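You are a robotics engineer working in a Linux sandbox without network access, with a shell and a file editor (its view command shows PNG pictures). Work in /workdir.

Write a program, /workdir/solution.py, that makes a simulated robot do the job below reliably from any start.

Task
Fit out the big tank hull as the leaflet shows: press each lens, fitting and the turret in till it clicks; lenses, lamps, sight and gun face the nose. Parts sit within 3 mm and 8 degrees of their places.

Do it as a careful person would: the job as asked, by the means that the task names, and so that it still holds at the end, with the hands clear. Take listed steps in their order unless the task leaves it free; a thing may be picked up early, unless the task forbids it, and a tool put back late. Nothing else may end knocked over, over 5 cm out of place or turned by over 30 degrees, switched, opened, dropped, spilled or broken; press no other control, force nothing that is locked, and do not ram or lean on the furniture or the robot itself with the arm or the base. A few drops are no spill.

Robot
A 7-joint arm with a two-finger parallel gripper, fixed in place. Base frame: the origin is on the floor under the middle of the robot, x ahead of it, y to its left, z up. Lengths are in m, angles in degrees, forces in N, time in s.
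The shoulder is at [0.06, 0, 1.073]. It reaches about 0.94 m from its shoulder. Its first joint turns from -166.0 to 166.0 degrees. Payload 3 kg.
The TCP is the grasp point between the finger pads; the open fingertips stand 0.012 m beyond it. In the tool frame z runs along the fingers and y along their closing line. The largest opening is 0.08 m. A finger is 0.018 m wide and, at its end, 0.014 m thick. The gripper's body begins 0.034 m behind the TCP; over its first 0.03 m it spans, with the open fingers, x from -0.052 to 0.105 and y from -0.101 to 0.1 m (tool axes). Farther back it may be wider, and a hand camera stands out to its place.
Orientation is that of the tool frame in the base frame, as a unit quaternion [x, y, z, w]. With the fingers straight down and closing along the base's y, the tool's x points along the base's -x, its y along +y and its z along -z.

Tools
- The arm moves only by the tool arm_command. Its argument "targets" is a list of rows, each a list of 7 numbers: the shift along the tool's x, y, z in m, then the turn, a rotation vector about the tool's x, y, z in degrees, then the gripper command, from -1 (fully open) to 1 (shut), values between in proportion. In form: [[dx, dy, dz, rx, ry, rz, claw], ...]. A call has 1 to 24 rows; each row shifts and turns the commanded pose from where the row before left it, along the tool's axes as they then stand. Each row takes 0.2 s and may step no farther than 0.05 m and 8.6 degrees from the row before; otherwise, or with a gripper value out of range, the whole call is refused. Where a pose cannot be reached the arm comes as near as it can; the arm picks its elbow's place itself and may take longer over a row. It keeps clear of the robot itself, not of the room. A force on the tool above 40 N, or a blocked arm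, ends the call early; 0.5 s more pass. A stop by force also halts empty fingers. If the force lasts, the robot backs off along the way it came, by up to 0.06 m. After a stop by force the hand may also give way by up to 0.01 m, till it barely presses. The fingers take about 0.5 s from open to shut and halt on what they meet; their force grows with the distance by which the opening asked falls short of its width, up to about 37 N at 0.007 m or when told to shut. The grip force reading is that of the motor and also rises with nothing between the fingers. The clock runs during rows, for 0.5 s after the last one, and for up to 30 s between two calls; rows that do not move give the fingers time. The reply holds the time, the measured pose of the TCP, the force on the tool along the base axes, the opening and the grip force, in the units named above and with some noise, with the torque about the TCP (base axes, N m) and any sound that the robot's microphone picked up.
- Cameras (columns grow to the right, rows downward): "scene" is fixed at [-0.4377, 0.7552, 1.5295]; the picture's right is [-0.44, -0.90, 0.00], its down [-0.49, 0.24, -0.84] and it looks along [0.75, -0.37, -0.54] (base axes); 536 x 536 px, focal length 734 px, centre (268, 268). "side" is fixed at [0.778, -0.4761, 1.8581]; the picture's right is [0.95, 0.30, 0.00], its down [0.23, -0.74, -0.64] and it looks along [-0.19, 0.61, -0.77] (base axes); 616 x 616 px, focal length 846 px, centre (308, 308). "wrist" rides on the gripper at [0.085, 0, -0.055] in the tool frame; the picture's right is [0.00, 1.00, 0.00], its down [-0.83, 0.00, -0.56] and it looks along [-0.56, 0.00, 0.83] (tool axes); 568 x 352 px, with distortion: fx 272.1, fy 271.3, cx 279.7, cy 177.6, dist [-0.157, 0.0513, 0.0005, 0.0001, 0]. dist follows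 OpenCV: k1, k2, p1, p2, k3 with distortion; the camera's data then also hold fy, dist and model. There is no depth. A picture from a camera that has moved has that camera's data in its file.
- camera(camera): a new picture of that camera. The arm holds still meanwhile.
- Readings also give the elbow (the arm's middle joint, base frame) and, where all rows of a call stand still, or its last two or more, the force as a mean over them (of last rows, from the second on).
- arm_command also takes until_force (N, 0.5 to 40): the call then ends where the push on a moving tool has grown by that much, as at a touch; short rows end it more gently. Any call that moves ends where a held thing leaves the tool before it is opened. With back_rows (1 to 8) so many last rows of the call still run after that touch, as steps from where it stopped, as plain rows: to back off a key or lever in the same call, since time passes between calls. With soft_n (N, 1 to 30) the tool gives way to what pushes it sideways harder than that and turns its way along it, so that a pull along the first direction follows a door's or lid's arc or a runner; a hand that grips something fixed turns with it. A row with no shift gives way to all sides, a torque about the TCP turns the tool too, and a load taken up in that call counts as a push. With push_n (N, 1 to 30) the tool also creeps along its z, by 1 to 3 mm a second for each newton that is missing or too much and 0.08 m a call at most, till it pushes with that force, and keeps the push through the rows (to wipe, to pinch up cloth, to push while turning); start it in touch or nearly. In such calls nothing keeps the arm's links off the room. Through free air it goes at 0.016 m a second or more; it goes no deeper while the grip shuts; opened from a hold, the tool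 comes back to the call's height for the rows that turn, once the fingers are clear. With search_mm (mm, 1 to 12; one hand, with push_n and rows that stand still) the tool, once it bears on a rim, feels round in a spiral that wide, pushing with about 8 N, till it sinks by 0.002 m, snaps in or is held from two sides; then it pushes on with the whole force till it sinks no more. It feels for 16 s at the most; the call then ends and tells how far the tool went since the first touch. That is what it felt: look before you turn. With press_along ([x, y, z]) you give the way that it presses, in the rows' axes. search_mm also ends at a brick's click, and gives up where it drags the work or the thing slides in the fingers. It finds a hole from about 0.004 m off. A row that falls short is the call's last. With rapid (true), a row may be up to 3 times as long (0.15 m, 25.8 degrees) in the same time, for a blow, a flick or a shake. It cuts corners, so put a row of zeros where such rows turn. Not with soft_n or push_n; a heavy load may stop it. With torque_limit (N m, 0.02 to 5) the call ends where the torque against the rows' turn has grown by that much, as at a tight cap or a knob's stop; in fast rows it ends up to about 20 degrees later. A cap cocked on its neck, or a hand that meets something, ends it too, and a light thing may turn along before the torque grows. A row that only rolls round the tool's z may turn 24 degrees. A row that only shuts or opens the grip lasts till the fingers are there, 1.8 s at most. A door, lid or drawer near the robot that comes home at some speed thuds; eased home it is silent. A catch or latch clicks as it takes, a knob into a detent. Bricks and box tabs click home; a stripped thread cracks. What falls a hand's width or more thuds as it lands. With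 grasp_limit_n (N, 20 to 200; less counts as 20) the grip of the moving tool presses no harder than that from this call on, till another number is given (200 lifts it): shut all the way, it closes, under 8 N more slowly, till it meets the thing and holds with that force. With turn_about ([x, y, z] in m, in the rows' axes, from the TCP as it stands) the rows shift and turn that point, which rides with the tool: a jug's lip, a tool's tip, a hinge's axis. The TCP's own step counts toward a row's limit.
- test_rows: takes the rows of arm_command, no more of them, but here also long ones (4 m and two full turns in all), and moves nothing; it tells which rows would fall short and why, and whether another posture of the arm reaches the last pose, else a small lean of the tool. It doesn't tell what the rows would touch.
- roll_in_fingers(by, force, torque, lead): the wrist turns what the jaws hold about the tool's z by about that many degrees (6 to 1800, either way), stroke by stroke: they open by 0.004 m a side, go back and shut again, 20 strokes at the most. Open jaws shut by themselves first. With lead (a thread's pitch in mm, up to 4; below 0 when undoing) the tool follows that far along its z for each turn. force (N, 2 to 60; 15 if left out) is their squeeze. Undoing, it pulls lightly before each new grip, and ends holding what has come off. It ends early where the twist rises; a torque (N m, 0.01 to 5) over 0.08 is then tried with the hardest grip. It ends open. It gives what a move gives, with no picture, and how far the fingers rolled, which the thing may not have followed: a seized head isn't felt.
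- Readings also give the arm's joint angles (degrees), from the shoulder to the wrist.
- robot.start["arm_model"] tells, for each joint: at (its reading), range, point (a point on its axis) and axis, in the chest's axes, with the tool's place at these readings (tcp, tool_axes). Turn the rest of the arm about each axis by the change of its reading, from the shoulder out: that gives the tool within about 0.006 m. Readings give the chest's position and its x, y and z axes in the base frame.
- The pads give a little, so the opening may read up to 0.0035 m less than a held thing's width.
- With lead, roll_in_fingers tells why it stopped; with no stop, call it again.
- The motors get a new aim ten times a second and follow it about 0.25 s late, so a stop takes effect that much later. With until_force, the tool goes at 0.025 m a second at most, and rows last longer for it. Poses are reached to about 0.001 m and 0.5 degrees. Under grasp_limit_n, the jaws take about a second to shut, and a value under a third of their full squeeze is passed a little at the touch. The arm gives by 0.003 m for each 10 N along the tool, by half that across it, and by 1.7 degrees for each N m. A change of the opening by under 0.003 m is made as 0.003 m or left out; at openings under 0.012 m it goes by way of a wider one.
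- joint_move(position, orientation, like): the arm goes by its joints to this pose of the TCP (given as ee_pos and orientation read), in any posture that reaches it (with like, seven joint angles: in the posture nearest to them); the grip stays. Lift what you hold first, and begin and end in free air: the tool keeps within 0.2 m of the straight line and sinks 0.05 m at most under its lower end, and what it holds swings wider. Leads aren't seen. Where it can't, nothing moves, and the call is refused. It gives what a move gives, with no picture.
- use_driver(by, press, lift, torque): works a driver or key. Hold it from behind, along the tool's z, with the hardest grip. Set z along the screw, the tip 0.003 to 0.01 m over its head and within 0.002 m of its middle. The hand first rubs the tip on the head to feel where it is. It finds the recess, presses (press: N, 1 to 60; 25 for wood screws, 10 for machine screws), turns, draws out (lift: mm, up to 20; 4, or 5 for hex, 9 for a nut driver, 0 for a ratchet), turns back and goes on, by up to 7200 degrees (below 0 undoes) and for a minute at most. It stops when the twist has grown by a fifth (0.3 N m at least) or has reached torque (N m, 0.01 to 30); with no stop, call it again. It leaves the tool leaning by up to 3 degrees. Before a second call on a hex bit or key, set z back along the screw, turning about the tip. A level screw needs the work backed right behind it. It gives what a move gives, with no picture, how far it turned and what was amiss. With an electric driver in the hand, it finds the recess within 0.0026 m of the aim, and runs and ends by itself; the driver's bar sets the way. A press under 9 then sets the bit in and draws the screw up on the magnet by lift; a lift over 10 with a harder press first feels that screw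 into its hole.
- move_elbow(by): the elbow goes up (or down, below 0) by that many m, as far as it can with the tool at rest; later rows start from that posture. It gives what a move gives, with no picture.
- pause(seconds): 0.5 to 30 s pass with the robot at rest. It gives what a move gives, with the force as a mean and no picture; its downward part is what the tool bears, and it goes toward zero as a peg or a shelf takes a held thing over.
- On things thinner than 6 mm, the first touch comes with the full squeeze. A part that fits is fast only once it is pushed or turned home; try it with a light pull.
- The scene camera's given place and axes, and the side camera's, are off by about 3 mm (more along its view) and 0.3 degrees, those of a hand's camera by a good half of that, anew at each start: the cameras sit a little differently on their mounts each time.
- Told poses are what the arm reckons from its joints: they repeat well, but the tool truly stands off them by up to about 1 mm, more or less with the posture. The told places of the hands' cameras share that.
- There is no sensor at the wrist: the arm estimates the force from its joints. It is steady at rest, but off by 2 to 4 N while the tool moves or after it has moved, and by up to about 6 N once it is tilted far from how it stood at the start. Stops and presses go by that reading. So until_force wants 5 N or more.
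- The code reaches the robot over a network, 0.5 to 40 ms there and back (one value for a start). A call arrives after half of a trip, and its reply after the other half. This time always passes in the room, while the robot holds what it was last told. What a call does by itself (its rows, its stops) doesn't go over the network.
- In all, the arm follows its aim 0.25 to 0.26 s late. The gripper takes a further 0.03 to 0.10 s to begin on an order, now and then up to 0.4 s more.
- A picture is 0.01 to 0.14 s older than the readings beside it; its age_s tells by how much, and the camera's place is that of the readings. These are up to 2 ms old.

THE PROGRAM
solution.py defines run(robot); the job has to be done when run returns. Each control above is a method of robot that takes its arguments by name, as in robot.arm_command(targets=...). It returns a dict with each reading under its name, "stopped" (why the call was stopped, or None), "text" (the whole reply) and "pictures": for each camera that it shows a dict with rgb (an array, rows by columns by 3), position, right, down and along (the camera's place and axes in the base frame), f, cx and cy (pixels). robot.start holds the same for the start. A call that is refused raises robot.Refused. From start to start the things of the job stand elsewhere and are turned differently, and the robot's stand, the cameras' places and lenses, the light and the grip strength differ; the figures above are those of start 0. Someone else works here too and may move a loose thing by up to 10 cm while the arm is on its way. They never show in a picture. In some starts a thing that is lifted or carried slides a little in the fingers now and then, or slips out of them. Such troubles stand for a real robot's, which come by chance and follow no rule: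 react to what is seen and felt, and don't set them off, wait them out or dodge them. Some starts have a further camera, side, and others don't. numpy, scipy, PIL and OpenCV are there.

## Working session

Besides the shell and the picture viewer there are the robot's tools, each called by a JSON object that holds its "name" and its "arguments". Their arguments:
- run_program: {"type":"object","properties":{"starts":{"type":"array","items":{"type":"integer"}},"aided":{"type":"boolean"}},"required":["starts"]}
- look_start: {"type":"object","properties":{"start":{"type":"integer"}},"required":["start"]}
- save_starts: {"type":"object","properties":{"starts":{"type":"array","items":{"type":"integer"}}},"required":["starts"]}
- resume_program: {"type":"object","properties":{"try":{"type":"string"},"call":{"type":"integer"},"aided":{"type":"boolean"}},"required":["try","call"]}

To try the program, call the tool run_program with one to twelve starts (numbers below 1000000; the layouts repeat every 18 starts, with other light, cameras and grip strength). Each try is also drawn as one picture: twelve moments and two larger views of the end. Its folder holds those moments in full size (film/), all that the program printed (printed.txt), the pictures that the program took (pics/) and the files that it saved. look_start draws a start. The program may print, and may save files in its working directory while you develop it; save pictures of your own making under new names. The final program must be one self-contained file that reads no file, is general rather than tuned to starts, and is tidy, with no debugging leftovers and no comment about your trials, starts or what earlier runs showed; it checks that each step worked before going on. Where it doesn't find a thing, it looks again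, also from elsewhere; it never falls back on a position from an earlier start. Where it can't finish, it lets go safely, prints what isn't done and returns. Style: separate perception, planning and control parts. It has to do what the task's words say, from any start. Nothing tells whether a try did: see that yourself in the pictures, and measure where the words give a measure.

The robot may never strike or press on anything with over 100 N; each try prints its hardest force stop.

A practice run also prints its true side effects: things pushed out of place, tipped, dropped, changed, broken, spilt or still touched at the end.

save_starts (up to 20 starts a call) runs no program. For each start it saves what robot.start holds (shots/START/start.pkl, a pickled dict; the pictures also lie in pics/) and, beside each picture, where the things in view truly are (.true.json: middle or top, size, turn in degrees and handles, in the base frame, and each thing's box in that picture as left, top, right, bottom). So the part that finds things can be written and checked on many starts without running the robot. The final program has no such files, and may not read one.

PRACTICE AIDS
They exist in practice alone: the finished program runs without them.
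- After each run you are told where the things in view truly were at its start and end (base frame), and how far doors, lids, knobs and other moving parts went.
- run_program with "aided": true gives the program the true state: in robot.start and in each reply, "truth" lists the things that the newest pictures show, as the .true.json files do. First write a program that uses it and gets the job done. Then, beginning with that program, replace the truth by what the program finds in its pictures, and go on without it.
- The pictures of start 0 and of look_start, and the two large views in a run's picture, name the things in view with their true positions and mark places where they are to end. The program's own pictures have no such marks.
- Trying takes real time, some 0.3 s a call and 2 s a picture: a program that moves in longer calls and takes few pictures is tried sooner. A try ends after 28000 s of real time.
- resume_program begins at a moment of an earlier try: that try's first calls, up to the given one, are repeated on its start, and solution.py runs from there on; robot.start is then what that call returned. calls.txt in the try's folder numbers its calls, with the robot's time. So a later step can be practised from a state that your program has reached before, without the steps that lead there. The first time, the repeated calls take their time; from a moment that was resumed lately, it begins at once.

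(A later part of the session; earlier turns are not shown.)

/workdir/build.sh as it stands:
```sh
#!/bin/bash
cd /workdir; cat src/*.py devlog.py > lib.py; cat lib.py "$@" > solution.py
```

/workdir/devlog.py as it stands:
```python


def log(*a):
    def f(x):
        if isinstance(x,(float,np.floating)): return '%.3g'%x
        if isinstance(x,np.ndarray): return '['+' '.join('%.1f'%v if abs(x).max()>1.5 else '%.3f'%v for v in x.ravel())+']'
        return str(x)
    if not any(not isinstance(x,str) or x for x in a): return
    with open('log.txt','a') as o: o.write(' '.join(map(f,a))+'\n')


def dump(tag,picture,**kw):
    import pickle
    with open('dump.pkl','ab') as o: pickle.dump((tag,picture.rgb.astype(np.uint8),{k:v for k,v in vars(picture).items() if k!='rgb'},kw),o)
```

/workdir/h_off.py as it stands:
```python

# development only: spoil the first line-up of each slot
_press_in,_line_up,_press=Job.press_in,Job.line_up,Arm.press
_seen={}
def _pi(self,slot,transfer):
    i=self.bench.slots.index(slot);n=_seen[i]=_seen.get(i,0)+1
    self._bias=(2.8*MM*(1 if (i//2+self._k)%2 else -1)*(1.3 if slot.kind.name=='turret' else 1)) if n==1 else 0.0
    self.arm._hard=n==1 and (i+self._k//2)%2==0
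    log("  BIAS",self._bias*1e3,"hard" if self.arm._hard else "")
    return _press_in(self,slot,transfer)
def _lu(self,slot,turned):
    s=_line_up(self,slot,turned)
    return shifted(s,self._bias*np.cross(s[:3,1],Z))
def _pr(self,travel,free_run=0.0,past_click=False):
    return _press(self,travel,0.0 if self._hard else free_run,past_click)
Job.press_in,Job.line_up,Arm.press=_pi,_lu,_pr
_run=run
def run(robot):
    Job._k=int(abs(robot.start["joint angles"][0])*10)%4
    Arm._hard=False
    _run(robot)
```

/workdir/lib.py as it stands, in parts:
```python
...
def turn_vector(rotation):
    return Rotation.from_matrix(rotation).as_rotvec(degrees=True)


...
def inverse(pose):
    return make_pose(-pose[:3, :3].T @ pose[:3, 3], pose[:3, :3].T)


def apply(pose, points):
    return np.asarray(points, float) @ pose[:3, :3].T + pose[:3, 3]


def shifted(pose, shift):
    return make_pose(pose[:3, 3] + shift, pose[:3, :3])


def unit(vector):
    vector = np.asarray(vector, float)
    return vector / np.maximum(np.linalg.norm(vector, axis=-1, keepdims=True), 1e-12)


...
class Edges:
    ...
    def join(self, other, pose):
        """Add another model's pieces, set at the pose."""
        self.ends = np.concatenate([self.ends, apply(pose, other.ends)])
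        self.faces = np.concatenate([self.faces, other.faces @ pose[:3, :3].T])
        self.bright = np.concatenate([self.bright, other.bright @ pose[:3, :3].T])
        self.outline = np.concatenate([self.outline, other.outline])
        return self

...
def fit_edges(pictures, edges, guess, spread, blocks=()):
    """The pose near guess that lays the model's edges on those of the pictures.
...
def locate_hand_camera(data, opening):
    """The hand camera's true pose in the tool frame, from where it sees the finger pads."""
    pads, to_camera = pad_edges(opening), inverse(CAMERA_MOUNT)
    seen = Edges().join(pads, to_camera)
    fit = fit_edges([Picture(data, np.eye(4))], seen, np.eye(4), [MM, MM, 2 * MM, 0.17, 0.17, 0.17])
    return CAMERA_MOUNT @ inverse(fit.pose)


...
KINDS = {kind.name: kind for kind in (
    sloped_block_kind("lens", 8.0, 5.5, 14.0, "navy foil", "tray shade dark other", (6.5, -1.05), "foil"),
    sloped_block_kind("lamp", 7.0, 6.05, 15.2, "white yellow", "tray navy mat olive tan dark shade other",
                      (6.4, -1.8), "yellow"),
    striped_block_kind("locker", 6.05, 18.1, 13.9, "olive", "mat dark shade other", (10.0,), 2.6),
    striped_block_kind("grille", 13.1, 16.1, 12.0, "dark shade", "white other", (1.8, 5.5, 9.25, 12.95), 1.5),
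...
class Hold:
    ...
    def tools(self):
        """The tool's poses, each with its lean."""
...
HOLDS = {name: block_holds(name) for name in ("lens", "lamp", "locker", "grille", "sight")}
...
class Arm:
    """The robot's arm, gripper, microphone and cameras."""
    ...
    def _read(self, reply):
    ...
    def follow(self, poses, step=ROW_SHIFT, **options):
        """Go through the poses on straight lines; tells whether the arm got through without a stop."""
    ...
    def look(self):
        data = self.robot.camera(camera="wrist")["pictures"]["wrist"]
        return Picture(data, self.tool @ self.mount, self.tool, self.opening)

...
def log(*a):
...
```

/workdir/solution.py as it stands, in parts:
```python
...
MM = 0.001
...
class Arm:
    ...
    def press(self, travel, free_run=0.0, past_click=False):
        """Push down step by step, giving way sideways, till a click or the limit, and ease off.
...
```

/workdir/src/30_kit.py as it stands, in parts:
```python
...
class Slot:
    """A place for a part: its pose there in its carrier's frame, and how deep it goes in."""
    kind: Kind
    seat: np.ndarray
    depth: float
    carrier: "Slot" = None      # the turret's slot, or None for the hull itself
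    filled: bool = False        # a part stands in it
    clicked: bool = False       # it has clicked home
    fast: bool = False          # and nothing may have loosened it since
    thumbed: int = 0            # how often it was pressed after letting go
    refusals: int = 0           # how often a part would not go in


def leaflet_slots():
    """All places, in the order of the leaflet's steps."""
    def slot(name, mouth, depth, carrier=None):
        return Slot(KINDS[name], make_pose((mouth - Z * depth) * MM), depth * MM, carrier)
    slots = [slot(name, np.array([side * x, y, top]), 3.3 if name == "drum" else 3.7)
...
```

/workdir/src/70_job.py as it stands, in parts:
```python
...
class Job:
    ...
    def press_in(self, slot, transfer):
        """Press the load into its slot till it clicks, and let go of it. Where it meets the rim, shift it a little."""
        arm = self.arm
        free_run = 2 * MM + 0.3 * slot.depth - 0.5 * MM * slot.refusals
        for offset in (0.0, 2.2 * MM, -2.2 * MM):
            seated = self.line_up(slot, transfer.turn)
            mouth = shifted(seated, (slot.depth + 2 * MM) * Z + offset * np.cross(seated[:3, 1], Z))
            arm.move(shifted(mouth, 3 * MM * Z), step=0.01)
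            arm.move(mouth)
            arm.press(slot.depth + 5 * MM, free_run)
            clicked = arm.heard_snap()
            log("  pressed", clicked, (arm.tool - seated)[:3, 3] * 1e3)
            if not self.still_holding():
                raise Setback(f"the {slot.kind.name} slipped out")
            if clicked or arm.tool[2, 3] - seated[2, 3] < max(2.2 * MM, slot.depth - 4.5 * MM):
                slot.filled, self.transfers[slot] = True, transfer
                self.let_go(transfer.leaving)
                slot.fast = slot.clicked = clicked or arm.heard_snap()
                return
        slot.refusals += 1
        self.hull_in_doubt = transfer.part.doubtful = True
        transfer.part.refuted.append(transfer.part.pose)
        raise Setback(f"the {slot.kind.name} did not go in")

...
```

{"name": "run_program", "arguments": {"starts": [135,138,112,117]}}

```text
start 135: the program ran to its end; ended at 765 s after 712 calls; force stops 0; side effects: none; picture: runs/031_start135/film.png
truly, at the start (base frame, m): big tank hull middle [0.288, 0.658, 0.769], turned 11.0 degrees; foil lens block middle [0.096, 0.577, 0.752], turned 5.0 degrees; foil lens block middle [0.439, 0.546, 0.752], turned -12.0 degrees; model headlamp middle [0.021, 0.576, 0.753], turned -7.0 degrees; model headlamp middle [0.499, 0.54, 0.753], turned 4.0 degrees; big stowage locker middle [0.094, 0.657, 0.752], turned 4.0 degrees; big stowage locker middle [0.441, 0.616, 0.752], turned -10.0 degrees; engine grille middle [0.009, 0.656, 0.752], turned -4.0 degrees; engine grille middle [0.457, 0.69, 0.752], turned -2.0 degrees; model fuel drum middle [0.087, 0.742, 0.756], turned 7.0 degrees; model fuel drum middle [0.465, 0.757, 0.756], turned -11.0 degrees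; big gun turret middle [0.567, 0.665, 0.767], turned -6.0 degrees; foil gun sight middle [0.563, 0.53, 0.753], turned -11.0 degrees; round cupola middle [0.007, 0.741, 0.751], turned 1.0 degrees; blue kitting tray middle [0.049, 0.662, 0.747], turned 1.0 degrees
truly, at the end (base frame, m): big tank hull middle [0.287, 0.655, 0.769], turned 12.0 degrees; foil lens block middle [0.274, 0.593, 0.8], turned 12.0 degrees; foil lens block middle [0.325, 0.604, 0.8], turned 12.0 degrees; model headlamp middle [0.26, 0.562, 0.8], turned 12.0 degrees; model headlamp middle [0.35, 0.58, 0.8], turned 11.0 degrees; big stowage locker middle [0.239, 0.643, 0.801], turned 12.0 degrees; big stowage locker middle [0.337, 0.663, 0.801], turned -168.0 degrees; engine grille middle [0.254, 0.707, 0.8], turned 11.0 degrees; engine grille middle [0.297, 0.716, 0.8], turned 12.0 degrees; model fuel drum middle [0.246, 0.752, 0.797], turned 12.0 degrees; model fuel drum middle [0.287, 0.76, 0.797], turned 12.0 degrees; big gun turret middle [0.299, 0.599, 0.804], turned 12.0 degrees; foil gun sight middle [0.281, 0.634, 0.827], turned 12.0 degrees; round cupola middle [0.297, 0.662, 0.825], turned -39.0 degrees; leaflet middle [0.293, 0.904, 0.883], turned 0.0 degrees; blue kitting tray middle [0.513, 0.643, 0.747], turned -6.0 degrees
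Setback: the lamp has slid in the fingers
Setback: the locker did not click
Setback: the locker did not click
Setback: the grip on the locker was not right
Setback: the turret did not click
All parts have clicked home.

start 138: the program ran to its end; ended at 1451 s after 1235 calls; force stops 0; side effects: none; picture: runs/031_start138/film.png
truly, at the start (base frame, m): big tank hull middle [0.612, 0.403, 0.769], turned -61.0 degrees; foil lens block middle [0.399, 0.435, 0.752], turned -33.0 degrees; foil lens block middle [0.65, 0.179, 0.752], turned -53.0 degrees; model headlamp middle [0.339, 0.48, 0.753], turned -45.0 degrees; model headlamp middle [0.691, 0.135, 0.753], turned -37.0 degrees; big stowage locker middle [0.447, 0.499, 0.752], turned -34.0 degrees; big stowage locker middle [0.697, 0.231, 0.752], turned -51.0 degrees; engine grille middle [0.379, 0.55, 0.752], turned -42.0 degrees; engine grille middle [0.757, 0.277, 0.752], turned -43.0 degrees; model fuel drum middle [0.494, 0.57, 0.756], turned -31.0 degrees; model fuel drum middle [0.808, 0.322, 0.756], turned -52.0 degrees; big gun turret middle [0.825, 0.186, 0.767], turned -47.0 degrees; foil gun sight middle [0.734, 0.086, 0.753], turned -52.0 degrees; round cupola middle [0.43, 0.618, 0.751], turned -37.0 degrees
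truly, at the end (base frame, m): big tank hull middle [0.613, 0.404, 0.769], turned -61.0 degrees; foil lens block middle [0.55, 0.398, 0.8], turned -61.0 degrees; foil lens block middle [0.575, 0.353, 0.8], turned -61.0 degrees; model headlamp middle [0.516, 0.402, 0.8], turned -61.0 degrees; model headlamp middle [0.561, 0.321, 0.8], turned -61.0 degrees; big stowage locker middle [0.587, 0.447, 0.801], turned -60.0 degrees; big stowage locker middle [0.636, 0.359, 0.801], turned -61.0 degrees; engine grille middle [0.653, 0.451, 0.8], turned -61.0 degrees; engine grille middle [0.674, 0.413, 0.8], turned -61.0 degrees; model fuel drum middle [0.734, 0.504, 0.757], turned -102.0 degrees; model fuel drum middle [0.768, 0.464, 0.749], turned -45.0 degrees; big gun turret middle [0.563, 0.375, 0.804], turned -60.0 degrees; foil gun sight middle [0.591, 0.404, 0.827], turned -60.0 degrees; round cupola middle [0.622, 0.396, 0.825], turned -73.0 degrees; leaflet middle [0.796, 0.554, 0.883], turned -45.0 degrees; blue kitting tray middle [0.771, 0.204, 0.747], turned -47.0 degrees
Setback: the lens did not click
Setback: the lens did not click
Setback: the locker did not click
Setback: the locker did not click
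Setback: the drum did not click
Setback: the drum did not click
Setback: no grasp suits the drum
Setback: no grasp suits the drum
Setback: no grasp suits the drum
Setback: no grasp suits the drum
Setback: no grasp suits the drum
Setback: no grasp suits the drum
Setback: no grasp suits the drum
Setback: no grasp suits the drum
Setback: no grasp suits the drum
Setback: no grasp suits the drum
Setback: no grasp suits the drum
Setback: no grasp suits the drum
Setback: no grasp suits the drum
Setback: no grasp suits the drum
Setback: no grasp suits the drum
Setback: no grasp suits the drum
Setback: no grasp suits the drum
Setback: no grasp suits the drum
Setback: no grasp suits the drum
Setback: no grasp suits the drum
Setback: no grasp suits the drum
Setback: no grasp suits the drum
Setback: no grasp suits the drum
Setback: no grasp suits the drum
Setback: no grasp suits the drum
Setback: no grasp suits the drum
Setback: no grasp suits the drum
Not fitted: drum, drum

start 112: the program ran to its end; ended at 1102 s after 921 calls; force stops 0; side effects: none; picture: runs/031_start112/film.png
truly, at the start (base frame, m): big tank hull middle [0.663, 0.305, 0.769], turned 124.0 degrees; foil lens block middle [0.452, 0.383, 0.752], turned -53.0 degrees; foil lens block middle [0.718, 0.12, 0.752], turned -46.0 degrees; model headlamp middle [0.411, 0.446, 0.753], turned -65.0 degrees; model headlamp middle [0.764, 0.081, 0.753], turned -30.0 degrees; big stowage locker middle [0.519, 0.427, 0.752], turned -54.0 degrees; big stowage locker middle [0.76, 0.177, 0.752], turned -44.0 degrees; engine grille middle [0.472, 0.498, 0.752], turned -62.0 degrees; engine grille middle [0.814, 0.229, 0.752], turned -36.0 degrees; model fuel drum middle [0.587, 0.477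, 0.756], turned -51.0 degrees; model fuel drum middle [0.859, 0.28, 0.756], turned -45.0 degrees; big gun turret middle [0.891, 0.147, 0.767], turned -40.0 degrees; foil gun sight middle [0.812, 0.037, 0.753], turned -45.0 degrees; round cupola middle [0.543, 0.544, 0.751], turned -57.0 degrees; blue kitting tray middle [0.498, 0.467, 0.747], turned -57.0 degrees
truly, at the end (base frame, m): big tank hull middle [0.663, 0.305, 0.769], turned 125.0 degrees; foil lens block middle [0.696, 0.359, 0.8], turned 126.0 degrees; foil lens block middle [0.725, 0.316, 0.8], turned 124.0 degrees; model headlamp middle [0.707, 0.392, 0.8], turned 125.0 degrees; model headlamp middle [0.76, 0.316, 0.8], turned 124.0 degrees; big stowage locker middle [0.636, 0.347, 0.801], turned -55.0 degrees; big stowage locker middle [0.693, 0.265, 0.801], turned 124.0 degrees; engine grille middle [0.602, 0.29, 0.8], turned -56.0 degrees; engine grille middle [0.627, 0.254, 0.8], turned 125.0 degrees; model fuel drum middle [0.566, 0.264, 0.797], turned 124.0 degrees; model fuel drum middle [0.59, 0.229, 0.797], turned -55.0 degrees; big gun turret middle [0.71, 0.338, 0.804], turned 124.0 degrees; foil gun sight middle [0.685, 0.307, 0.827], turned 125.0 degrees; round cupola middle [0.653, 0.312, 0.825], turned -71.0 degrees; leaflet middle [0.871, 0.485, 0.883], turned -43.0 degrees; blue kitting tray middle [0.834, 0.159, 0.747], turned -40.0 degrees
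Setback: the lamp did not click
Setback: the locker did not click
Setback: the locker was not where it had been
Setback: the locker did not click
Setback: the grip on the locker was not right
Setback: the drum did not click
Setback: the sight did not click
All parts have clicked home.

start 117: the program ran to its end; ended at 1704 s after 1323 calls; force stops 0; side effects: none; picture: runs/031_start117/film.png
truly, at the start (base frame, m): big tank hull middle [0.288, 0.658, 0.769], turned 11.0 degrees; foil lens block middle [0.096, 0.577, 0.752], turned 5.0 degrees; foil lens block middle [0.439, 0.545, 0.752], turned -12.0 degrees; model headlamp middle [0.021, 0.576, 0.753], turned -7.0 degrees; model headlamp middle [0.499, 0.539, 0.753], turned 4.0 degrees; big stowage locker middle [0.094, 0.657, 0.752], turned 4.0 degrees; big stowage locker middle [0.441, 0.615, 0.752], turned -10.0 degrees; engine grille middle [0.009, 0.656, 0.752], turned -4.0 degrees; engine grille middle [0.457, 0.689, 0.752], turned -2.0 degrees; model fuel drum middle [0.087, 0.742, 0.756], turned 7.0 degrees; model fuel drum middle [0.466, 0.757, 0.756], turned -11.0 degrees; big gun turret middle [0.567, 0.665, 0.767], turned -6.0 degrees; foil gun sight middle [0.564, 0.53, 0.753], turned -11.0 degrees; round cupola middle [0.007, 0.741, 0.751], turned 1.0 degrees
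truly, at the end (base frame, m): big tank hull middle [0.288, 0.657, 0.769], turned 11.0 degrees; foil lens block middle [0.273, 0.595, 0.8], turned 11.0 degrees; foil lens block middle [0.324, 0.605, 0.8], turned 11.0 degrees; model headlamp middle [0.259, 0.564, 0.8], turned 11.0 degrees; model headlamp middle [0.349, 0.581, 0.8], turned 10.0 degrees; big stowage locker middle [0.239, 0.646, 0.801], turned 11.0 degrees; big stowage locker middle [0.338, 0.664, 0.801], turned 11.0 degrees; engine grille middle [0.256, 0.71, 0.8], turned 11.0 degrees; engine grille middle [0.299, 0.718, 0.8], turned 11.0 degrees; model fuel drum middle [0.248, 0.754, 0.797], turned 11.0 degrees; model fuel drum middle [0.29, 0.762, 0.797], turned 10.0 degrees; big gun turret middle [0.298, 0.6, 0.804], turned 10.0 degrees; foil gun sight middle [0.281, 0.636, 0.827], turned 10.0 degrees; round cupola middle [0.298, 0.663, 0.825], turned -37.0 degrees; blue kitting tray middle [0.515, 0.644, 0.747], turned -6.0 degrees; leaflet middle [0.293, 0.904, 0.883], turned 0.0 degrees
Setback: the lamp did not click
Setback: the lamp did not click
Setback: the lamp was not where it had been
Setback: the locker did not click
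Setback: the grip on the locker was not right
Setback: the sight did not click
All parts have clicked home.
```

```bash
cd /workdir; for s in 112 117 135 138; do echo "== $s"; awk '/^[a-z]+ \[/{k=$1} /BIAS/{if($2!=0) printf "\n%s %s%s:",k,$2,$3; else printf " again"} /pressed/{gsub(/[\[\]]/,""); printf " %s(%.1f)",substr($2,1,1),$5} /THUMB/{gsub(/[\[\]]/,""); printf " thumb%s(%.1f)",substr($3,1,1),$6} /PULL/{printf " PULL(%s)",$3} /SETBACK/{n++; if(n<9) printf " S"} /INSPECT/{printf " I%s",substr($3,1,1)} /staging/{printf " stg"}' runs/031_start$s/log.txt | cut -c1-260; echo; done
```

```text
== 112

lens -2.8: F(3.0) T(-0.8)
lens -2.8hard: F(-1.7) thumbT(0.3)
lamp 2.8: F(2.7) F(2.9) T(-0.5)
lamp 2.8hard: F(0.3) thumbF(-1.8) thumbF(-2.0) PULL(13) S IT stg IT again T(-1.9)
locker -2.8: F(0.3) thumbF(2.6) PULL(35.1) S IT S IF IT
locker -2.8hard: F(0.2) thumbF(3.4) PULL(11.2) S IT S IT again T(-1.4) stg IT stg IT stg IT again T(-0.9)
grille 2.8: F(3.0) F(3.1) T(-0.6)
grille 2.8hard: T(-0.9)
drum -2.8: T(-0.2)
drum -2.8hard: F(-0.7) thumbF(3.2) PULL(15.8) S IT again T(-1.1) stg
turret 3.64hard: T(-1.1)
cupola 2.8: T(-0.9)
sight -2.8hard: F(0.8) thumbF(2.6) PULL(13.1) S IT again T(-0.8)

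== 117

lens -2.8hard: T(-0.8)
lens -2.8: F(3.3) T(0.2)
lamp 2.8hard: F(2.6) F(2.2) thumbF(-2.9) PULL(12.7) S IT
lamp 2.8: F(2.1) thumbF(3.2) PULL(13) S IT stg IT again T(-1.1) stg IT stg S IT stg IT stg IT stg IT stg IT stg IT stg IT stg IT stg
locker -2.8hard: F(0.3) thumbF(3.7) PULL(35.3) S IT
locker -2.8: F(3.3) T(-0.3) stg IT stg IT stg IT S IT stg IT stg IT stg IT again T(-0.1)
grille 2.8hard: T(-1.1)
grille 2.8: T(-0.7)
drum -2.8hard: F(2.6) T(-0.3)
drum -2.8: F(2.9) T(-0.8) thumbT(0.5) thumbF(0.2) thumbF(0.5) thumbF(0.4) stg
turret 3.64hard: F(10.9) F(10.3) T(-1.1)
cupola 2.8: F(6.0) F(6.1) T(-0.5)
sight -2.8hard: F(0.3) thumbF(2.4) PULL(13) S IT again T(-0.2) IT stg IT stg IT stg IT stg IT stg IT stg IT stg IT again T(-1.5)

== 135

lens 2.8hard: T(-0.6)
lens 2.8: F(3.0) F(2.5) T(-1.2)
lamp -2.8hard: F(2.2) S
lamp -2.8: T(-0.6) again T(-0.4)
locker 2.8hard: F(1.7) thumbF(2.9) PULL(35) S IT
locker 2.8: F(-0.5) thumbF(2.7) PULL(11.1) S IT stg IT S IT stg IT again T(-2.0) again T(-1.1)
grille -2.8hard: F(2.6) T(-0.6)
grille -2.8: T(-0.6)
drum 2.8hard: T(0.2)
drum 2.8: T(0.1) stg
turret -3.64hard: F(4.3) thumbF(10.4) PULL(54.2) S IT again T(-0.5)
cupola -2.8: T(-0.2)
sight 2.8hard: F(3.3) F(3.3) T(-0.3)

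== 138

lens -2.8: F(0.2) thumbF(-1.4) thumbF(-1.7) PULL(15) S IT
lens -2.8hard: F(-2.1) thumbF(-1.9) thumbF(-1.8) PULL(15) S IT stg IT stg IT again T(-0.4) stg IT again T(-0.6)
lamp 2.8: F(2.7) F(2.5) T(-0.5)
lamp 2.8hard: F(2.5) F(2.6) T(-0.7)
locker -2.8: F(-0.2) thumbF(3.1) PULL(11.2) S IT
locker -2.8hard: F(-0.2) thumbF(2.7) PULL(11.2) S IT again T(-0.6) again T(-1.0)
grille 2.8: F(1.2) thumbT(0.3)
grille 2.8hard: T(-1.4)
drum -2.8: F(0.4) thumbF(-5.6) PULL(0) S IT
drum -2.8hard: F(2.2) thumbF(-5.5) PULL(0) S IT IF IT S IT S IT IT IT IT IT IT IT IT IT IT
turret 3.64: F(10.7) F(10.8) T(0.3)
cupola 2.8hard: T(-1.8)
sight -2.8: F(0.9) thumbF(1.7) thumbT(0.4) IT IT IT IT IT IT IT IT IT IT IT IT IT IT IT
```

```bash
cd /workdir; cat > ptr.py <<'E'
import sys,re,glob,numpy as np
num=lambda l:[float(x) for x in re.findall(r'-?\d+\.?\d*(?:e-?\d+)?',l)]
for f in sorted(sum((glob.glob('runs/%s*/log.txt'%a) for a in sys.argv[1:]),[])):
    P=[];bias=''
    for l in open(f):
        t=l.split()
        if re.match(r'[a-z]+ \[',l): kind=t[0];lean=t[-1]
        elif t[0]=='BIAS': bias=' '.join(t[1:])
        elif l.startswith('    p'): P.append(num(l))
        elif t[0]=='eased': E=num(l)
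        elif t[0]=='pressed':
            v=num(l);P=np.array(P);h=P[:,5]-E[2]+v[2];F=np.linalg.norm(P[:,6:9],axis=1)
            if bias not in('0','') and 'hard' not in bias:
                print(f[9:-8],kind,lean,bias,t[1],' '.join('%.1f:%.0f'%x for x in zip(h,F) if x[1]>2))
            P=[]
        elif t[0]=='THUMB': P=[]
E
python ptr.py 031
```

```text
start112 lens 0) -2.8 False 3.5:3 3.0:5 3.0:7 3.0:11
start112 lens 0) -2.8 True 0.7:2 0.7:6 0.7:8 0.7:12 0.6:12 0.6:16 -0.8:16
start112 lamp 0) 2.8 False 2.9:2 2.7:3 2.7:5 2.7:8
start112 lamp 0) 2.8 False 2.9:3 2.9:6 2.9:8
start112 lamp 0) 2.8 True 3.9:2 2.2:4 0.9:4 0.4:2 0.4:6 0.4:7 0.3:11 0.3:12 -0.5:14
start112 locker 0) -2.8 False 2.8:5 2.8:6 2.8:10 2.8:14 2.8:16 2.7:20 2.7:21 2.3:24 2.1:25 1.6:26 0.8:28 0.1:31
start112 grille 7) 2.8 False 3.0:2 3.0:5 2.9:9
start112 grille 7) 2.8 False 3.5:2 3.1:3 3.1:6 3.1:11
start112 grille 7) 2.8 True 2.0:3 0.9:2 0.7:5 0.6:8 0.6:10 0.5:13 0.4:17 -0.6:15
start112 drum 20) -2.8 True 2.1:4 1.7:4 1.6:6 1.2:7 1.2:10 1.1:14 -0.2:16
start112 cupola 0) 2.8 True 7.0:2 6.1:2 4.9:2 4.6:4 4.6:9 4.1:10 3.9:12 3.4:16 -1.0:11
start117 lens 0) -2.8 False 3.3:3 3.3:6 3.3:10
start117 lens 0) -2.8 True 2.6:2 2.1:4 1.4:6 1.3:9 1.3:11 1.2:15 0.2:15
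start117 lamp 0) 2.8 False 2.5:3 2.5:7 2.5:9 2.4:14 2.4:17 2.4:20 2.4:24 2.3:25 2.3:30 2.2:31
start117 locker 0) -2.8 False 3.3:5 3.3:9
start117 locker 0) -2.8 True 1.0:4 1.0:5 0.9:9 0.8:12 -0.3:13
start117 grille 0) 2.8 True 0.9:3 0.9:6 0.8:8 0.7:10 0.7:11 0.3:12 0.2:14 0.2:17 -0.7:17
start117 drum 5) -2.8 False 2.9:4 2.9:7 3.0:7 2.9:11
start117 drum 5) -2.8 True 0.8:3 0.8:5 0.7:6 0.6:9 0.5:11 0.5:13 -0.8:14
start117 cupola 0) 2.8 False 6.0:5 6.1:5 6.0:9
start117 cupola 0) 2.8 False 6.2:3 6.1:7 6.1:9
start117 cupola 0) 2.8 True 3.9:4 0.8:2 0.7:6 0.6:8 0.6:11 0.6:13 -0.5:14
start135 lens 0) 2.8 False 3.0:5 3.0:11
start135 lens 0) 2.8 False 2.9:5 2.9:8 2.9:11 2.9:14 2.9:18 2.8:22 2.8:23 2.8:28 2.7:29 2.4:32
start135 lens 0) 2.8 True 0.0:5 0.0:10 -0.1:12 -0.2:15 -1.2:13
start135 lamp 0) -2.8 True 1.0:3 0.5:5 0.3:7 0.3:10 0.2:14 -0.6:14
start135 locker 0) 2.8 False 1.7:3 1.6:6 1.6:10 1.5:12 1.5:15 1.4:19 1.3:19 0.7:23 -0.5:23 -0.7:26 -0.7:29 -0.7:31
start135 grille 0) -2.8 True 2.1:3 0.5:4 0.5:6 0.5:8 0.4:11 -0.3:20
start135 drum 5) 2.8 True 1.5:3 1.4:6 1.1:7 1.1:8 1.0:12 1.1:16 1.1:17 0.1:18
start135 cupola 0) -2.8 True 5.7:3 5.7:5 4.9:7 1.1:7 1.0:7 0.9:9 0.8:13 0.7:15 -0.2:17
start138 lens 0) -2.8 False 2.8:5 2.8:6 2.7:9 2.7:11 2.7:16 2.5:19 2.4:20 2.1:21 1.6:23 1.2:25 0.4:27 0.3:28 0.2:30
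start138 lamp 0) 2.8 False 2.6:5 2.6:6 2.6:11
start138 lamp 0) 2.8 False 2.6:4 2.6:6 2.6:10 2.6:13 2.5:15 2.5:20 2.5:20 2.4:25 2.4:27 2.4:30 2.4:34
start138 lamp 0) 2.8 True 0.7:4 0.4:10 0.5:10 0.4:15 0.3:15 -0.5:17
start138 locker 0) -2.8 False 2.6:5 2.6:8 2.5:11 2.6:11 2.5:15 2.0:16 1.0:17 -0.2:18 -0.3:21 -0.3:23 -0.3:27 -0.3:30 -0.4:32
start138 grille 0) 2.8 False 2.7:4 2.6:6 2.5:8
start138 drum 14) -2.8 False 2.5:2 2.5:6 2.5:9 2.5:9 2.5:12 2.5:14 2.5:17 2.4:20 2.4:21 2.4:24 2.3:25 1.5:27 1.0:28 0.6:30 0.4:31
start138 turret 20) 3.64 False 10.7:4 10.6:8
start138 turret 20) 3.64 False 10.8:2 10.8:5 10.8:9
start138 turret 20) 3.64 True 2.7:3 1.4:2 1.3:3 1.2:7 1.2:9 1.1:11 1.0:13 0.9:16 0.3:19
start138 sight 0) -2.8 False 3.0:4 3.0:6 2.9:10 2.9:11 2.9:15 2.9:20 2.7:20 2.4:22 1.6:23 1.1:23 1.0:28 0.9:30
```

```bash
cd /workdir; cat > pstat3.py <<'E'
import sys,re,glob,numpy as np
num=lambda l:[float(x) for x in re.findall(r'-?\d+\.?\d*(?:e-?\d+)?',l)]
raw=[];cor=[]
for f in sorted(sum((glob.glob('runs/%s*/log.txt'%a) for a in sys.argv[1:]),[])):
    P=[];ends=[]
    for l in open(f):
        t=l.split()
        if re.match(r'[a-z]+ \[',l): kind=t[0]
        elif l.startswith('    p'): P.append(num(l))
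        elif t[0]=='eased': E=num(l)
        elif t[0]=='pressed':
            v=num(l);P=np.array(P);h=P[:,5]-E[2]+v[2];F=np.linalg.norm(P[:,6:9],axis=1)
            if t[1]=='True' and kind not in('turret','cupola') and (F>7.5).any():
                c=h[F>7.5][0];raw.append(c);cor.append(c-(np.median(ends+[-.5])+.5))
            if t[1]=='True': ends.append(v[2])
            P=[]
        elif t[0]=='THUMB': P=[]
for v in raw,cor: v=np.array(v);print(len(v),v.mean().round(2),v.std().round(2),np.sort(v)[-14:].round(1),np.sort(v)[:6].round(1))
E
python pstat3.py 017 019 020 024 028 023 025 026
```

```text
708 0.62 0.48 [1.7 1.7 1.8 1.8 1.8 1.8 1.9 1.9 2.  2.  2.  2.1 2.3 3.1] [-1.1 -0.9 -0.9 -0.9 -0.7 -0.6]
708 0.65 0.5 [1.7 1.7 1.7 1.7 1.7 1.8 1.8 1.9 2.  2.1 2.1 2.1 2.3 3.2] [-1.1 -0.9 -0.9 -0.9 -0.8 -0.8]
```

```bash
cd /workdir; python - <<'E'
def sub(f,a,b):
    s=open(f).read();assert s.count(a)==1,(f,a,s.count(a));open(f,'w').write(s.replace(a,b))
sub('src/30_kit.py','''    refusals: int = 0           # how often a part would not go in
''','''    refusals: int = 0           # how often a part would not go in

    @property
    def entry(self):
        """A part that is less than this over its seat counts as past the rim; more leniently after each refusal."""
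        return float(np.clip(self.depth - 1.8 * MM, 1.9 * MM, 5.2 * MM)) + 0.5 * MM * min(self.refusals, 3)
''')
sub('src/70_job.py','''        free_run = 2 * MM + 0.3 * slot.depth - 0.5 * MM * slot.refusals
''','')
sub('src/70_job.py','arm.press(slot.depth + 5 * MM, free_run)','arm.press(slot.depth + 5 * MM, free_run=arm.tool[2, 3] - seated[2, 3] - slot.entry)')
sub('src/70_job.py','< max(2.2 * MM, slot.depth - 4.5 * MM):','< slot.entry:')
E
sed -i 's/self.arm._hard=n==1 and (i+self._k\/\/2)%2==0/self.arm._hard=False/' h_off.py; ./build.sh h_off.py; python -m py_compile solution.py; awk 'length>120' src/*.py | grep -v '^\s*\(log\|dump\)('
```

```text
(no output)
```

{"name": "run_program", "arguments": {"starts": [135,138,112,117]}}

```text
start 135: the program ran to its end; ended at 507 s after 525 calls; force stops 0; side effects: none; picture: runs/032_start135/film.png
truly, at the start (base frame, m): big tank hull middle [0.288, 0.658, 0.769], turned 11.0 degrees; foil lens block middle [0.096, 0.577, 0.752], turned 5.0 degrees; foil lens block middle [0.439, 0.546, 0.752], turned -12.0 degrees; model headlamp middle [0.021, 0.576, 0.753], turned -7.0 degrees; model headlamp middle [0.499, 0.54, 0.753], turned 4.0 degrees; big stowage locker middle [0.094, 0.657, 0.752], turned 4.0 degrees; big stowage locker middle [0.441, 0.616, 0.752], turned -10.0 degrees; engine grille middle [0.009, 0.656, 0.752], turned -4.0 degrees; engine grille middle [0.457, 0.69, 0.752], turned -2.0 degrees; model fuel drum middle [0.087, 0.742, 0.756], turned 7.0 degrees; model fuel drum middle [0.465, 0.757, 0.756], turned -11.0 degrees; big gun turret middle [0.567, 0.665, 0.767], turned -6.0 degrees; foil gun sight middle [0.563, 0.53, 0.753], turned -11.0 degrees; round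 cupola middle [0.007, 0.741, 0.751], turned 1.0 degrees; blue kitting tray middle [0.049, 0.662, 0.747], turned 1.0 degrees
truly, at the end (base frame, m): big tank hull middle [0.288, 0.656, 0.769], turned 11.0 degrees; foil lens block middle [0.274, 0.594, 0.8], turned 11.0 degrees; foil lens block middle [0.325, 0.604, 0.8], turned 12.0 degrees; model headlamp middle [0.26, 0.563, 0.8], turned 11.0 degrees; model headlamp middle [0.35, 0.581, 0.8], turned 12.0 degrees; big stowage locker middle [0.239, 0.644, 0.801], turned 11.0 degrees; big stowage locker middle [0.338, 0.664, 0.801], turned 11.0 degrees; engine grille middle [0.255, 0.709, 0.8], turned 11.0 degrees; engine grille middle [0.298, 0.717, 0.8], turned 12.0 degrees; model fuel drum middle [0.248, 0.753, 0.797], turned 11.0 degrees; model fuel drum middle [0.289, 0.761, 0.797], turned 11.0 degrees; big gun turret middle [0.299, 0.599, 0.804], turned 11.0 degrees; foil gun sight middle [0.281, 0.635, 0.827], turned 12.0 degrees; round cupola middle [0.298, 0.663, 0.825], turned -40.0 degrees; leaflet middle [0.293, 0.904, 0.883], turned 0.0 degrees; blue kitting tray middle [0.514, 0.644, 0.747], turned -6.0 degrees
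Setback: the turret has slid in the fingers
All parts have clicked home.

start 138: the program ran to its end; ended at 688 s after 661 calls; force stops 0; side effects: none; picture: runs/032_start138/film.png
truly, at the start (base frame, m): big tank hull middle [0.612, 0.403, 0.769], turned -61.0 degrees; foil lens block middle [0.399, 0.435, 0.752], turned -33.0 degrees; foil lens block middle [0.65, 0.179, 0.752], turned -53.0 degrees; model headlamp middle [0.339, 0.48, 0.753], turned -45.0 degrees; model headlamp middle [0.691, 0.135, 0.753], turned -37.0 degrees; big stowage locker middle [0.447, 0.499, 0.752], turned -34.0 degrees; big stowage locker middle [0.697, 0.231, 0.752], turned -51.0 degrees; engine grille middle [0.379, 0.55, 0.752], turned -42.0 degrees; engine grille middle [0.757, 0.277, 0.752], turned -43.0 degrees; model fuel drum middle [0.494, 0.57, 0.756], turned -31.0 degrees; model fuel drum middle [0.808, 0.322, 0.756], turned -52.0 degrees; big gun turret middle [0.825, 0.186, 0.767], turned -47.0 degrees; foil gun sight middle [0.734, 0.086, 0.753], turned -52.0 degrees; round cupola middle [0.43, 0.618, 0.751], turned -37.0 degrees
truly, at the end (base frame, m): big tank hull middle [0.611, 0.403, 0.769], turned -61.0 degrees; foil lens block middle [0.548, 0.397, 0.8], turned -60.0 degrees; foil lens block middle [0.573, 0.352, 0.8], turned -60.0 degrees; model headlamp middle [0.514, 0.401, 0.8], turned -61.0 degrees; model headlamp middle [0.559, 0.321, 0.8], turned -61.0 degrees; big stowage locker middle [0.585, 0.446, 0.801], turned -61.0 degrees; big stowage locker middle [0.634, 0.358, 0.801], turned -61.0 degrees; engine grille middle [0.651, 0.451, 0.8], turned -61.0 degrees; engine grille middle [0.672, 0.412, 0.8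], turned -61.0 degrees; model fuel drum middle [0.691, 0.472, 0.797], turned 119.0 degrees; model fuel drum middle [0.711, 0.435, 0.797], turned -60.0 degrees; big gun turret middle [0.561, 0.375, 0.804], turned -60.0 degrees; foil gun sight middle [0.589, 0.403, 0.827], turned -61.0 degrees; round cupola middle [0.62, 0.396, 0.825], turned -62.0 degrees; leaflet middle [0.796, 0.554, 0.883], turned -45.0 degrees; blue kitting tray middle [0.414, 0.53, 0.747], turned -37.0 degrees
Setback: the grille has slid in the fingers
Setback: the grille has slid in the fingers
Setback: the grille has slid in the fingers
Setback: the turret did not go in
Setback: the turret has slid in the fingers
Setback: the turret has slid in the fingers
Setback: the turret did not go in
Setback: a move was stopped: stopped in row 6: the held thing left the tool; the commanded pose is now the measured one
All parts have clicked home.

start 112: the program ran to its end; ended at 534 s after 536 calls; force stops 0; side effects: none; picture: runs/032_start112/film.png
truly, at the start (base frame, m): big tank hull middle [0.663, 0.305, 0.769], turned 124.0 degrees; foil lens block middle [0.452, 0.383, 0.752], turned -53.0 degrees; foil lens block middle [0.718, 0.12, 0.752], turned -46.0 degrees; model headlamp middle [0.411, 0.446, 0.753], turned -65.0 degrees; model headlamp middle [0.764, 0.081, 0.753], turned -30.0 degrees; big stowage locker middle [0.519, 0.427, 0.752], turned -54.0 degrees; big stowage locker middle [0.76, 0.177, 0.752], turned -44.0 degrees; engine grille middle [0.472, 0.498, 0.752], turned -62.0 degrees; engine grille middle [0.814, 0.229, 0.752], turned -36.0 degrees; model fuel drum middle [0.587, 0.477, 0.756], turned -51.0 degrees; model fuel drum middle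 [0.859, 0.28, 0.756], turned -45.0 degrees; big gun turret middle [0.891, 0.147, 0.767], turned -40.0 degrees; foil gun sight middle [0.812, 0.037, 0.753], turned -45.0 degrees; round cupola middle [0.543, 0.544, 0.751], turned -57.0 degrees; blue kitting tray middle [0.498, 0.467, 0.747], turned -57.0 degrees
truly, at the end (base frame, m): big tank hull middle [0.662, 0.305, 0.769], turned 124.0 degrees; foil lens block middle [0.695, 0.36, 0.8], turned 125.0 degrees; foil lens block middle [0.725, 0.317, 0.8], turned 125.0 degrees; model headlamp middle [0.707, 0.392, 0.8], turned 124.0 degrees; model headlamp middle [0.759, 0.316, 0.8], turned 124.0 degrees; big stowage locker middle [0.636, 0.348, 0.801], turned -56.0 degrees; big stowage locker middle [0.692, 0.265, 0.801], turned -56.0 degrees; engine grille middle [0.602, 0.291, 0.8], turned -56.0 degrees; engine grille middle [0.627, 0.254, 0.8], turned -56.0 degrees; model fuel drum middle [0.566, 0.264, 0.797], turned 124.0 degrees; model fuel drum middle [0.589, 0.23, 0.797], turned -55.0 degrees; big gun turret middle [0.71, 0.338, 0.804], turned 125.0 degrees; foil gun sight middle [0.685, 0.307, 0.827], turned 124.0 degrees; round cupola middle [0.652, 0.312, 0.825], turned -68.0 degrees; leaflet middle [0.871, 0.485, 0.883], turned -43.0 degrees; blue kitting tray middle [0.836, 0.159, 0.747], turned -40.0 degrees
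All parts have clicked home.

start 117: the program ran to its end; ended at 431 s after 456 calls; force stops 0; side effects: none; picture: runs/032_start117/film.png
truly, at the start (base frame, m): big tank hull middle [0.288, 0.658, 0.769], turned 11.0 degrees; foil lens block middle [0.096, 0.577, 0.752], turned 5.0 degrees; foil lens block middle [0.439, 0.545, 0.752], turned -12.0 degrees; model headlamp middle [0.021, 0.576, 0.753], turned -7.0 degrees; model headlamp middle [0.499, 0.539, 0.753], turned 4.0 degrees; big stowage locker middle [0.094, 0.657, 0.752], turned 4.0 degrees; big stowage locker middle [0.441, 0.615, 0.752], turned -10.0 degrees; engine grille middle [0.009, 0.656, 0.752], turned -4.0 degrees; engine grille middle [0.457, 0.689, 0.752], turned -2.0 degrees; model fuel drum middle [0.087, 0.742, 0.756], turned 7.0 degrees; model fuel drum middle [0.466, 0.757, 0.756], turned -11.0 degrees; big gun turret middle [0.567, 0.665, 0.767], turned -6.0 degrees; foil gun sight middle [0.564, 0.53, 0.753], turned -11.0 degrees; round cupola middle [0.007, 0.741, 0.751], turned 1.0 degrees
truly, at the end (base frame, m): big tank hull middle [0.287, 0.657, 0.769], turned 12.0 degrees; foil lens block middle [0.274, 0.595, 0.8], turned 12.0 degrees; foil lens block middle [0.325, 0.606, 0.8], turned 13.0 degrees; model headlamp middle [0.26, 0.563, 0.8], turned 12.0 degrees; model headlamp middle [0.35, 0.583, 0.8], turned 12.0 degrees; big stowage locker middle [0.238, 0.645, 0.801], turned 12.0 degrees; big stowage locker middle [0.337, 0.666, 0.801], turned 12.0 degrees; engine grille middle [0.254, 0.709, 0.8], turned 12.0 degrees; engine grille middle [0.297, 0.718, 0.8], turned 12.0 degrees; model fuel drum middle [0.245, 0.754, 0.797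], turned 12.0 degrees; model fuel drum middle [0.286, 0.762, 0.797], turned 12.0 degrees; big gun turret middle [0.299, 0.601, 0.804], turned 12.0 degrees; foil gun sight middle [0.28, 0.636, 0.827], turned 12.0 degrees; round cupola middle [0.297, 0.664, 0.825], turned -36.0 degrees; leaflet middle [0.293, 0.904, 0.883], turned 0.0 degrees; blue kitting tray middle [0.049, 0.662, 0.747], turned 1.0 degrees
All parts have clicked home.
```

```bash
cd /workdir; python ptr.py 032_start138 | grep -v True | cut -c1-150; awk '/^turret/{p=1} /^cupola/{p=0} p&&!/^    /&&!/stock|hidden|identify|  hull/' runs/032_start138/log.txt | cut -c1-130; python - <<'E'
import re
num=lambda l:[float(x) for x in re.findall(r'-?\d+\.?\d*(?:e-?\d+)?',l)]
L=open('runs/032_start138/log.txt').read().split('\n')
i=[k for k,l in enumerate(L) if l.startswith('turret')][0]
s=''
for l in L[i:]:
    if l.startswith('cupola'): break
    if l.startswith('    p'): v=num(l);s+=' %.1f:%.0f'%(v[5],sum(x*x for x in v[6:9])**.5)
    if 'pressed' in l: print(s);s=''
E
```

```text
start138 lens 0) -2.8 False 2.8:4 2.8:9
start138 lens 0) -2.8 False 3.5:2 3.5:6 3.5:10
start138 lamp 0) 2.8 False 3.1:3 3.1:6 3.1:9
start138 lamp 0) 2.8 False 3.2:5 3.1:9
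start138 lamp 0) 2.8 False 3.6:3 3.6:3 3.6:7 3.5:11
start138 lamp 0) 2.8 False 3.3:5 3.3:9
start138 locker 0) -2.8 False 2.9:2 2.9:4 2.8:8
start138 locker 0) -2.8 False 2.7:5 2.7:7 2.6:11
start138 drum 14) -2.8 False 2.6:4 2.6:6 2.6:8
start138 drum 5) -2.8 False 3.1:5 3.1:7 3.1:9
start138 turret 20) 3.64 False 10.9:5 10.8:7 10.8:9
start138 turret 20) 3.64 False 10.9:3 10.8:6 10.8:9
start138 turret 20) 3.64 False 8.9:4 8.7:6 8.6:10
start138 cupola 0) 2.8 False 5.6:2 5.6:5 5.6:9
start138 cupola 0) 2.8 False 5.7:4 5.7:8
turret [859.3 219.5 745.9] (10, 0.0545, 20)
  close look 0.727 0.0241 0.0912 [859.3 219.5 746.0] -46.7 [8.3 58.4 7.8 68.9 6.1 36.1 -36.3]
  gripped 53.9 [0.526 -0.035 0.348] [0.409 -0.139 -0.231] [-1.0 -0.5 2.7]
  BIAS 3.64 
  inhand 0.482 0 0.482
  lined up 0.84 0.132 [42.3 32.0 -5.9 114.1 0.8 14.4 7.9]
  pressed False [0.2 0.4 10.9]
  inhand 0.492 0 0.492
  lined up 0.421 0.085 [42.6 32.2 -6.1 114.4 0.7 13.7 8.6]
  pressed False [1.3 0.5 10.9]
  inhand 0.492 0 0.492
  lined up 0.195 0.136 [41.5 32.2 -5.1 114.2 0.8 13.8 7.5]
  pressed False [-3.5 -1.4 7.7]
SETBACK the turret did not go in
  ! stopped in row 18: the force on the tool changed by as much as was asked; the commanded pose now lies on the row's line, as fa
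  set down [0.724 0.275 0.500] [-0.162 -0.013 0.086] [-1.5 0.5 2.5]
seek hull 0.694 [0.611 0.403 0.742] -60.8
INSPECT turret True 0.817 [863.7 223.1 763.9] [-0.000 -0.000 1.000]
turret [860.1 219.8 745.6] (10, 0.0545, 20)
  close look 0.666 0.518 0.0303 [859.9 220.2 745.9] -47 [7.4 58.8 9.2 68.8 4.8 35.7 -35.3]
  gripped 53.7 [0.043 -0.300 -0.724] [0.100 0.235 -0.104] [-1.9 0.1 1.6]
  BIAS 0 
  inhand 0.189 6 0.251
SETBACK the turret has slid in the fingers
  ! stopped in row 17: the force on the tool changed by as much as was asked; the commanded pose now lies on the row's line, as fa
  set down [0.8 0.6 2.8] [-0.009 -0.300 0.023] [-1.1 -1.3 2.1]
turret [859.9 220.2 745.6] (10, 0.0545, 20)
  close look 0.701 4.06 0.212 [863.0 222.8 745.9] -47.2 [7.5 58.8 9.1 68.4 4.5 36.1 -35.2]
  gripped 53.9 [0.782 0.195 -0.014] [-0.304 0.078 0.273] [-2.2 0.2 1.9]
  BIAS 0 
  inhand 0.21 6 0.281
SETBACK the turret has slid in the fingers
  ! stopped in row 18: the force on the tool changed by as much as was asked; the commanded pose now lies on the row's line, as fa
  set down [0.268 -0.457 1.401] [0.251 -0.525 0.133] [-0.3 -0.6 3.2]
turret [863.0 222.8 745.6] (12, 0.0545, 20)
  close look 0.682 2.27 1.23 [865.1 223.6 745.9] -48.4 [6.5 59.6 10.7 67.3 2.6 36.5 -34.2]
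  gripped 54.1 [0.160 -0.078 0.371] [-0.285 0.049 0.141] [-1.7 0.5 3.5]
  BIAS 0 
  inhand 0.499 0 0.499
  lined up 0.602 0.0355 [40.3 32.0 -4.1 114.5 -3.3 13.4 10.7]
  pressed False [-0.0 -0.0 11.4]
  inhand 0.272 1 0.279
  lined up 0.2 0.0472 [40.0 32.3 -3.7 114.2 -3.0 13.8 11.0]
  pressed False [1.8 1.2 11.5]
  inhand 0.264 1 0.277
  lined up 0.126 0.0511 [40.0 32.1 -3.7 114.1 -3.3 14.0 11.0]
  pressed False [-1.9 -1.8 11.1]
SETBACK the turret did not go in
  ! stopped in row 14: the force on the tool changed by as much as was asked; the commanded pose now lies on the row's line, as fa
  set down [-0.0 0.4 1.6] [0.036 0.230 0.344] [-1.0 -1.0 3.0]
seek hull 0.717 [0.611 0.403 0.742] -60.7
INSPECT turret True 0.749 [873.1 230.9 764.8] [-0.000 0.000 1.000]
turret [869.4 227.7 746.5] (16, 0.0545, 26)
  close look 0.678 0.677 0.116 [869.1 228.1 746.1] -48.8 [5.2 58.7 12.4 72.3 6.0 26.8 -36.2]
  gripped 53.9 [-0.438 0.103 0.455] [-0.137 0.130 0.051] [-1.0 -1.1 2.0]
  BIAS 0 
  ! stopped in row 6: the held thing left the tool; the commanded pose is now the measured one None 
SETBACK a move was stopped: stopped in row 6: the held thing left the tool; the commanded pose is now the measured one
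LOST at [819.5 275.7 801.7]
INSPECT turret True 0.803 [830.5 277.1 764.0] [-0.000 -0.000 1.000]
turret [825.6 276.0 745.7] (5, 0.0545, 14)
  close look 0.638 0.289 0.259 [825.6 276.2 745.9] -77.7 [23.5 57.0 -4.8 69.7 2.6 39.8 7.5]
  gripped 54.1 [0.179 0.315 0.050] [0.380 -0.058 0.188] [-1.4 -1.1 3.4]
  BIAS 0 
  inhand 0.528 0 0.528
  lined up 0.444 0.0771 [38.1 32.3 -1.8 110.6 -1.6 22.8 8.4]
  ! None snap 
  pressed True [0.608 0.187 -0.563]
 -1.4:1 -1.4:5 -1.5:7 -1.5:9
 -0.9:3 -1.0:6 -1.0:9
 -1.6:1 -2.5:1 -2.7:4 -2.9:6 -3.0:10
 -0.2:3 -1.9:4 -2.0:4 -2.2:7 -2.6:9
 -0.2:3 -0.2:7 -0.2:9
 -0.4:1 -0.5:4 -0.7:8
 -1.1:1 -2.7:1 -4.5:1 -6.0:1 -7.7:2 -9.6:1 -10.1:1 -10.1:5 -10.2:7 -10.2:10 -10.3:11 -10.3:15 -10.5:17 -11.5:19
```

```bash
cd /workdir; for r in 012 013 014 015 016 017 018 019 020 024 028 031 032; do for f in runs/${r}_*/log.txt; do [ -f $f ] && awk -v f=${f:5:12} '/^[a-z]+ \[/{k=$1} /^  !.*left the tool/{print f,k,$4,$5,"after:",prev} !/^  !/{prev=$1" "$2}' $f; done; done; grep -h 'left the tool\|slipped' runs/027*/printed.txt; grep -c 'slid in\|moved in' runs/0{20,24,27}*/printed.txt | grep -v ':0' | tr '\n' ' '; cat h_slip.py
```

```text
017_start55/ lens row 2: after: pressed True
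017_start59/ turret row 4: after: gripped 5.2
017_start67/ lens row 3: after: pressed True
024_start115 turret row 7: after: gripped 5.2
032_start138 turret row 6: after: BIAS 0
Setback: a move was stopped: stopped in row 5: the held thing left the tool; the commanded pose is now the measured one
runs/020_start104/printed.txt:1 runs/020_start106/printed.txt:2 runs/024_start112/printed.txt:1 runs/027_start130/printed.txt:1 runs/027_start131/printed.txt:1 runs/027_start136/printed.txt:2 runs/027_start139/printed.txt:1 
def run(robot):
    job=Job(robot);arm=job.arm
    rng=np.random.default_rng(int(abs(robot.start['ee_pos'][0])*1e6)+int(robot.start['pictures']['wrist']['rgb'].sum())%1000)
    todo={k:1 for k in rng.choice(['lens','lamp','locker','grille','drum','cupola','sight'],4,replace=False)}
    line_up=job.line_up
    def slipping(slot,turned):
        if todo.get(slot.kind.name) and (len(job.bench.free_slots(slot.kind))==1 or rng.random()<.5):
            todo[slot.kind.name]=0
            goal=job.plan.lifted(job.load.tool_for(job.bench.seat(slot)@turned),job.load)
            rows=[];last=arm.tool
            for g in job.plan.route(arm.tool,goal,job.load):
                d,a=difference(last,g);c=int(np.ceil(max(d/.045,a/8)-1e-6))
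                P=[last]+[between(last,g,(i+1)/c) for i in range(c)]
                rows+=[[*(inverse(x)@y)[:3,3],*turn_vector((inverse(x)@y)[:3,:3])] for x,y in zip(P,P[1:])];last=g
            rows=rows[:23];k=rng.integers(1,len(rows));op=1-(job.load.width+.006)/.04
            arm._read(robot.arm_command(targets=[[*map(float,x),1.0 if i<k else op] for i,x in enumerate(rows)]+[[0,0,0,0,0,0,op]]))
            arm.set_opening(0.0);log('DROP',slot.kind.name,k,len(rows))
        return line_up(slot,turned)
    job.line_up=slipping
    import builtins
    globals()['print']=lambda *a: builtins.print(*a) if a[0]!='Setback:' else None
    job.fit_out();job.withdraw();job.report()
```

```bash
cd /workdir; cat > h_probe2.py <<'E'

def run(robot):
    s=robot.start
    arm=Arm.__new__(Arm);arm.robot=robot;arm.snapped=False;arm.pops=[];arm._read(s);arm.claw=1.0
    first=robot.camera(camera="wrist")["pictures"]["wrist"]
    arm.mount=locate_hand_camera(first,arm.opening)
    k=KINDS['turret'];hold=HOLDS['turret'][1]
    lean=np.degrees(np.arccos(-arm.tool[2,2]));print(lean,s.get("finger_force"))
    held=min((inverse(t) for t,l in hold.tools() if t[1,0]<0),key=lambda h:-(arm.tool@h)[2,2])
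    state={'h':held,'ref':None}
    def m(tag):
        p=arm.look();f=fit_edges([p],k.edges,arm.tool@state['h'],[MM,MM,MM,2.5,2.5,1.5])
        state['h']=h=inverse(arm.tool)@f.pose
        if state['ref'] is None: state['ref']=h
        d=inverse(state['ref'])@h
        print(tag,'%.2f'%f.support,np.round(apply(d,[0,0,.027])*1e3-[0,0,27],1),np.round(turn_vector(d[:3,:3]),1),round(arm.opening*1e3,1),np.round(arm.force,1),arm.stopped)
    m('gripped')
    arm.follow([shifted(arm.tool,0.012*Z)],step=6*MM);m('lift')
    for i in range(3):
        arm._read(robot.pause(seconds=2));m('rest')
    home=arm.tool;inward=-unit(home[:3,3]*[1,1,0]);side=np.cross(inward,Z)
    for step in (0.015,0.045,0.015,0.045):
        up=shifted(home,0.07*Z+0.02*inward)
        arm.follow([up,shifted(up,0.1*inward)],step=step);m('out %.3f'%step)
        arm.follow([up,home],step=step);m('back')
E
./build.sh h_probe2.py
```

```text
(no output)
```

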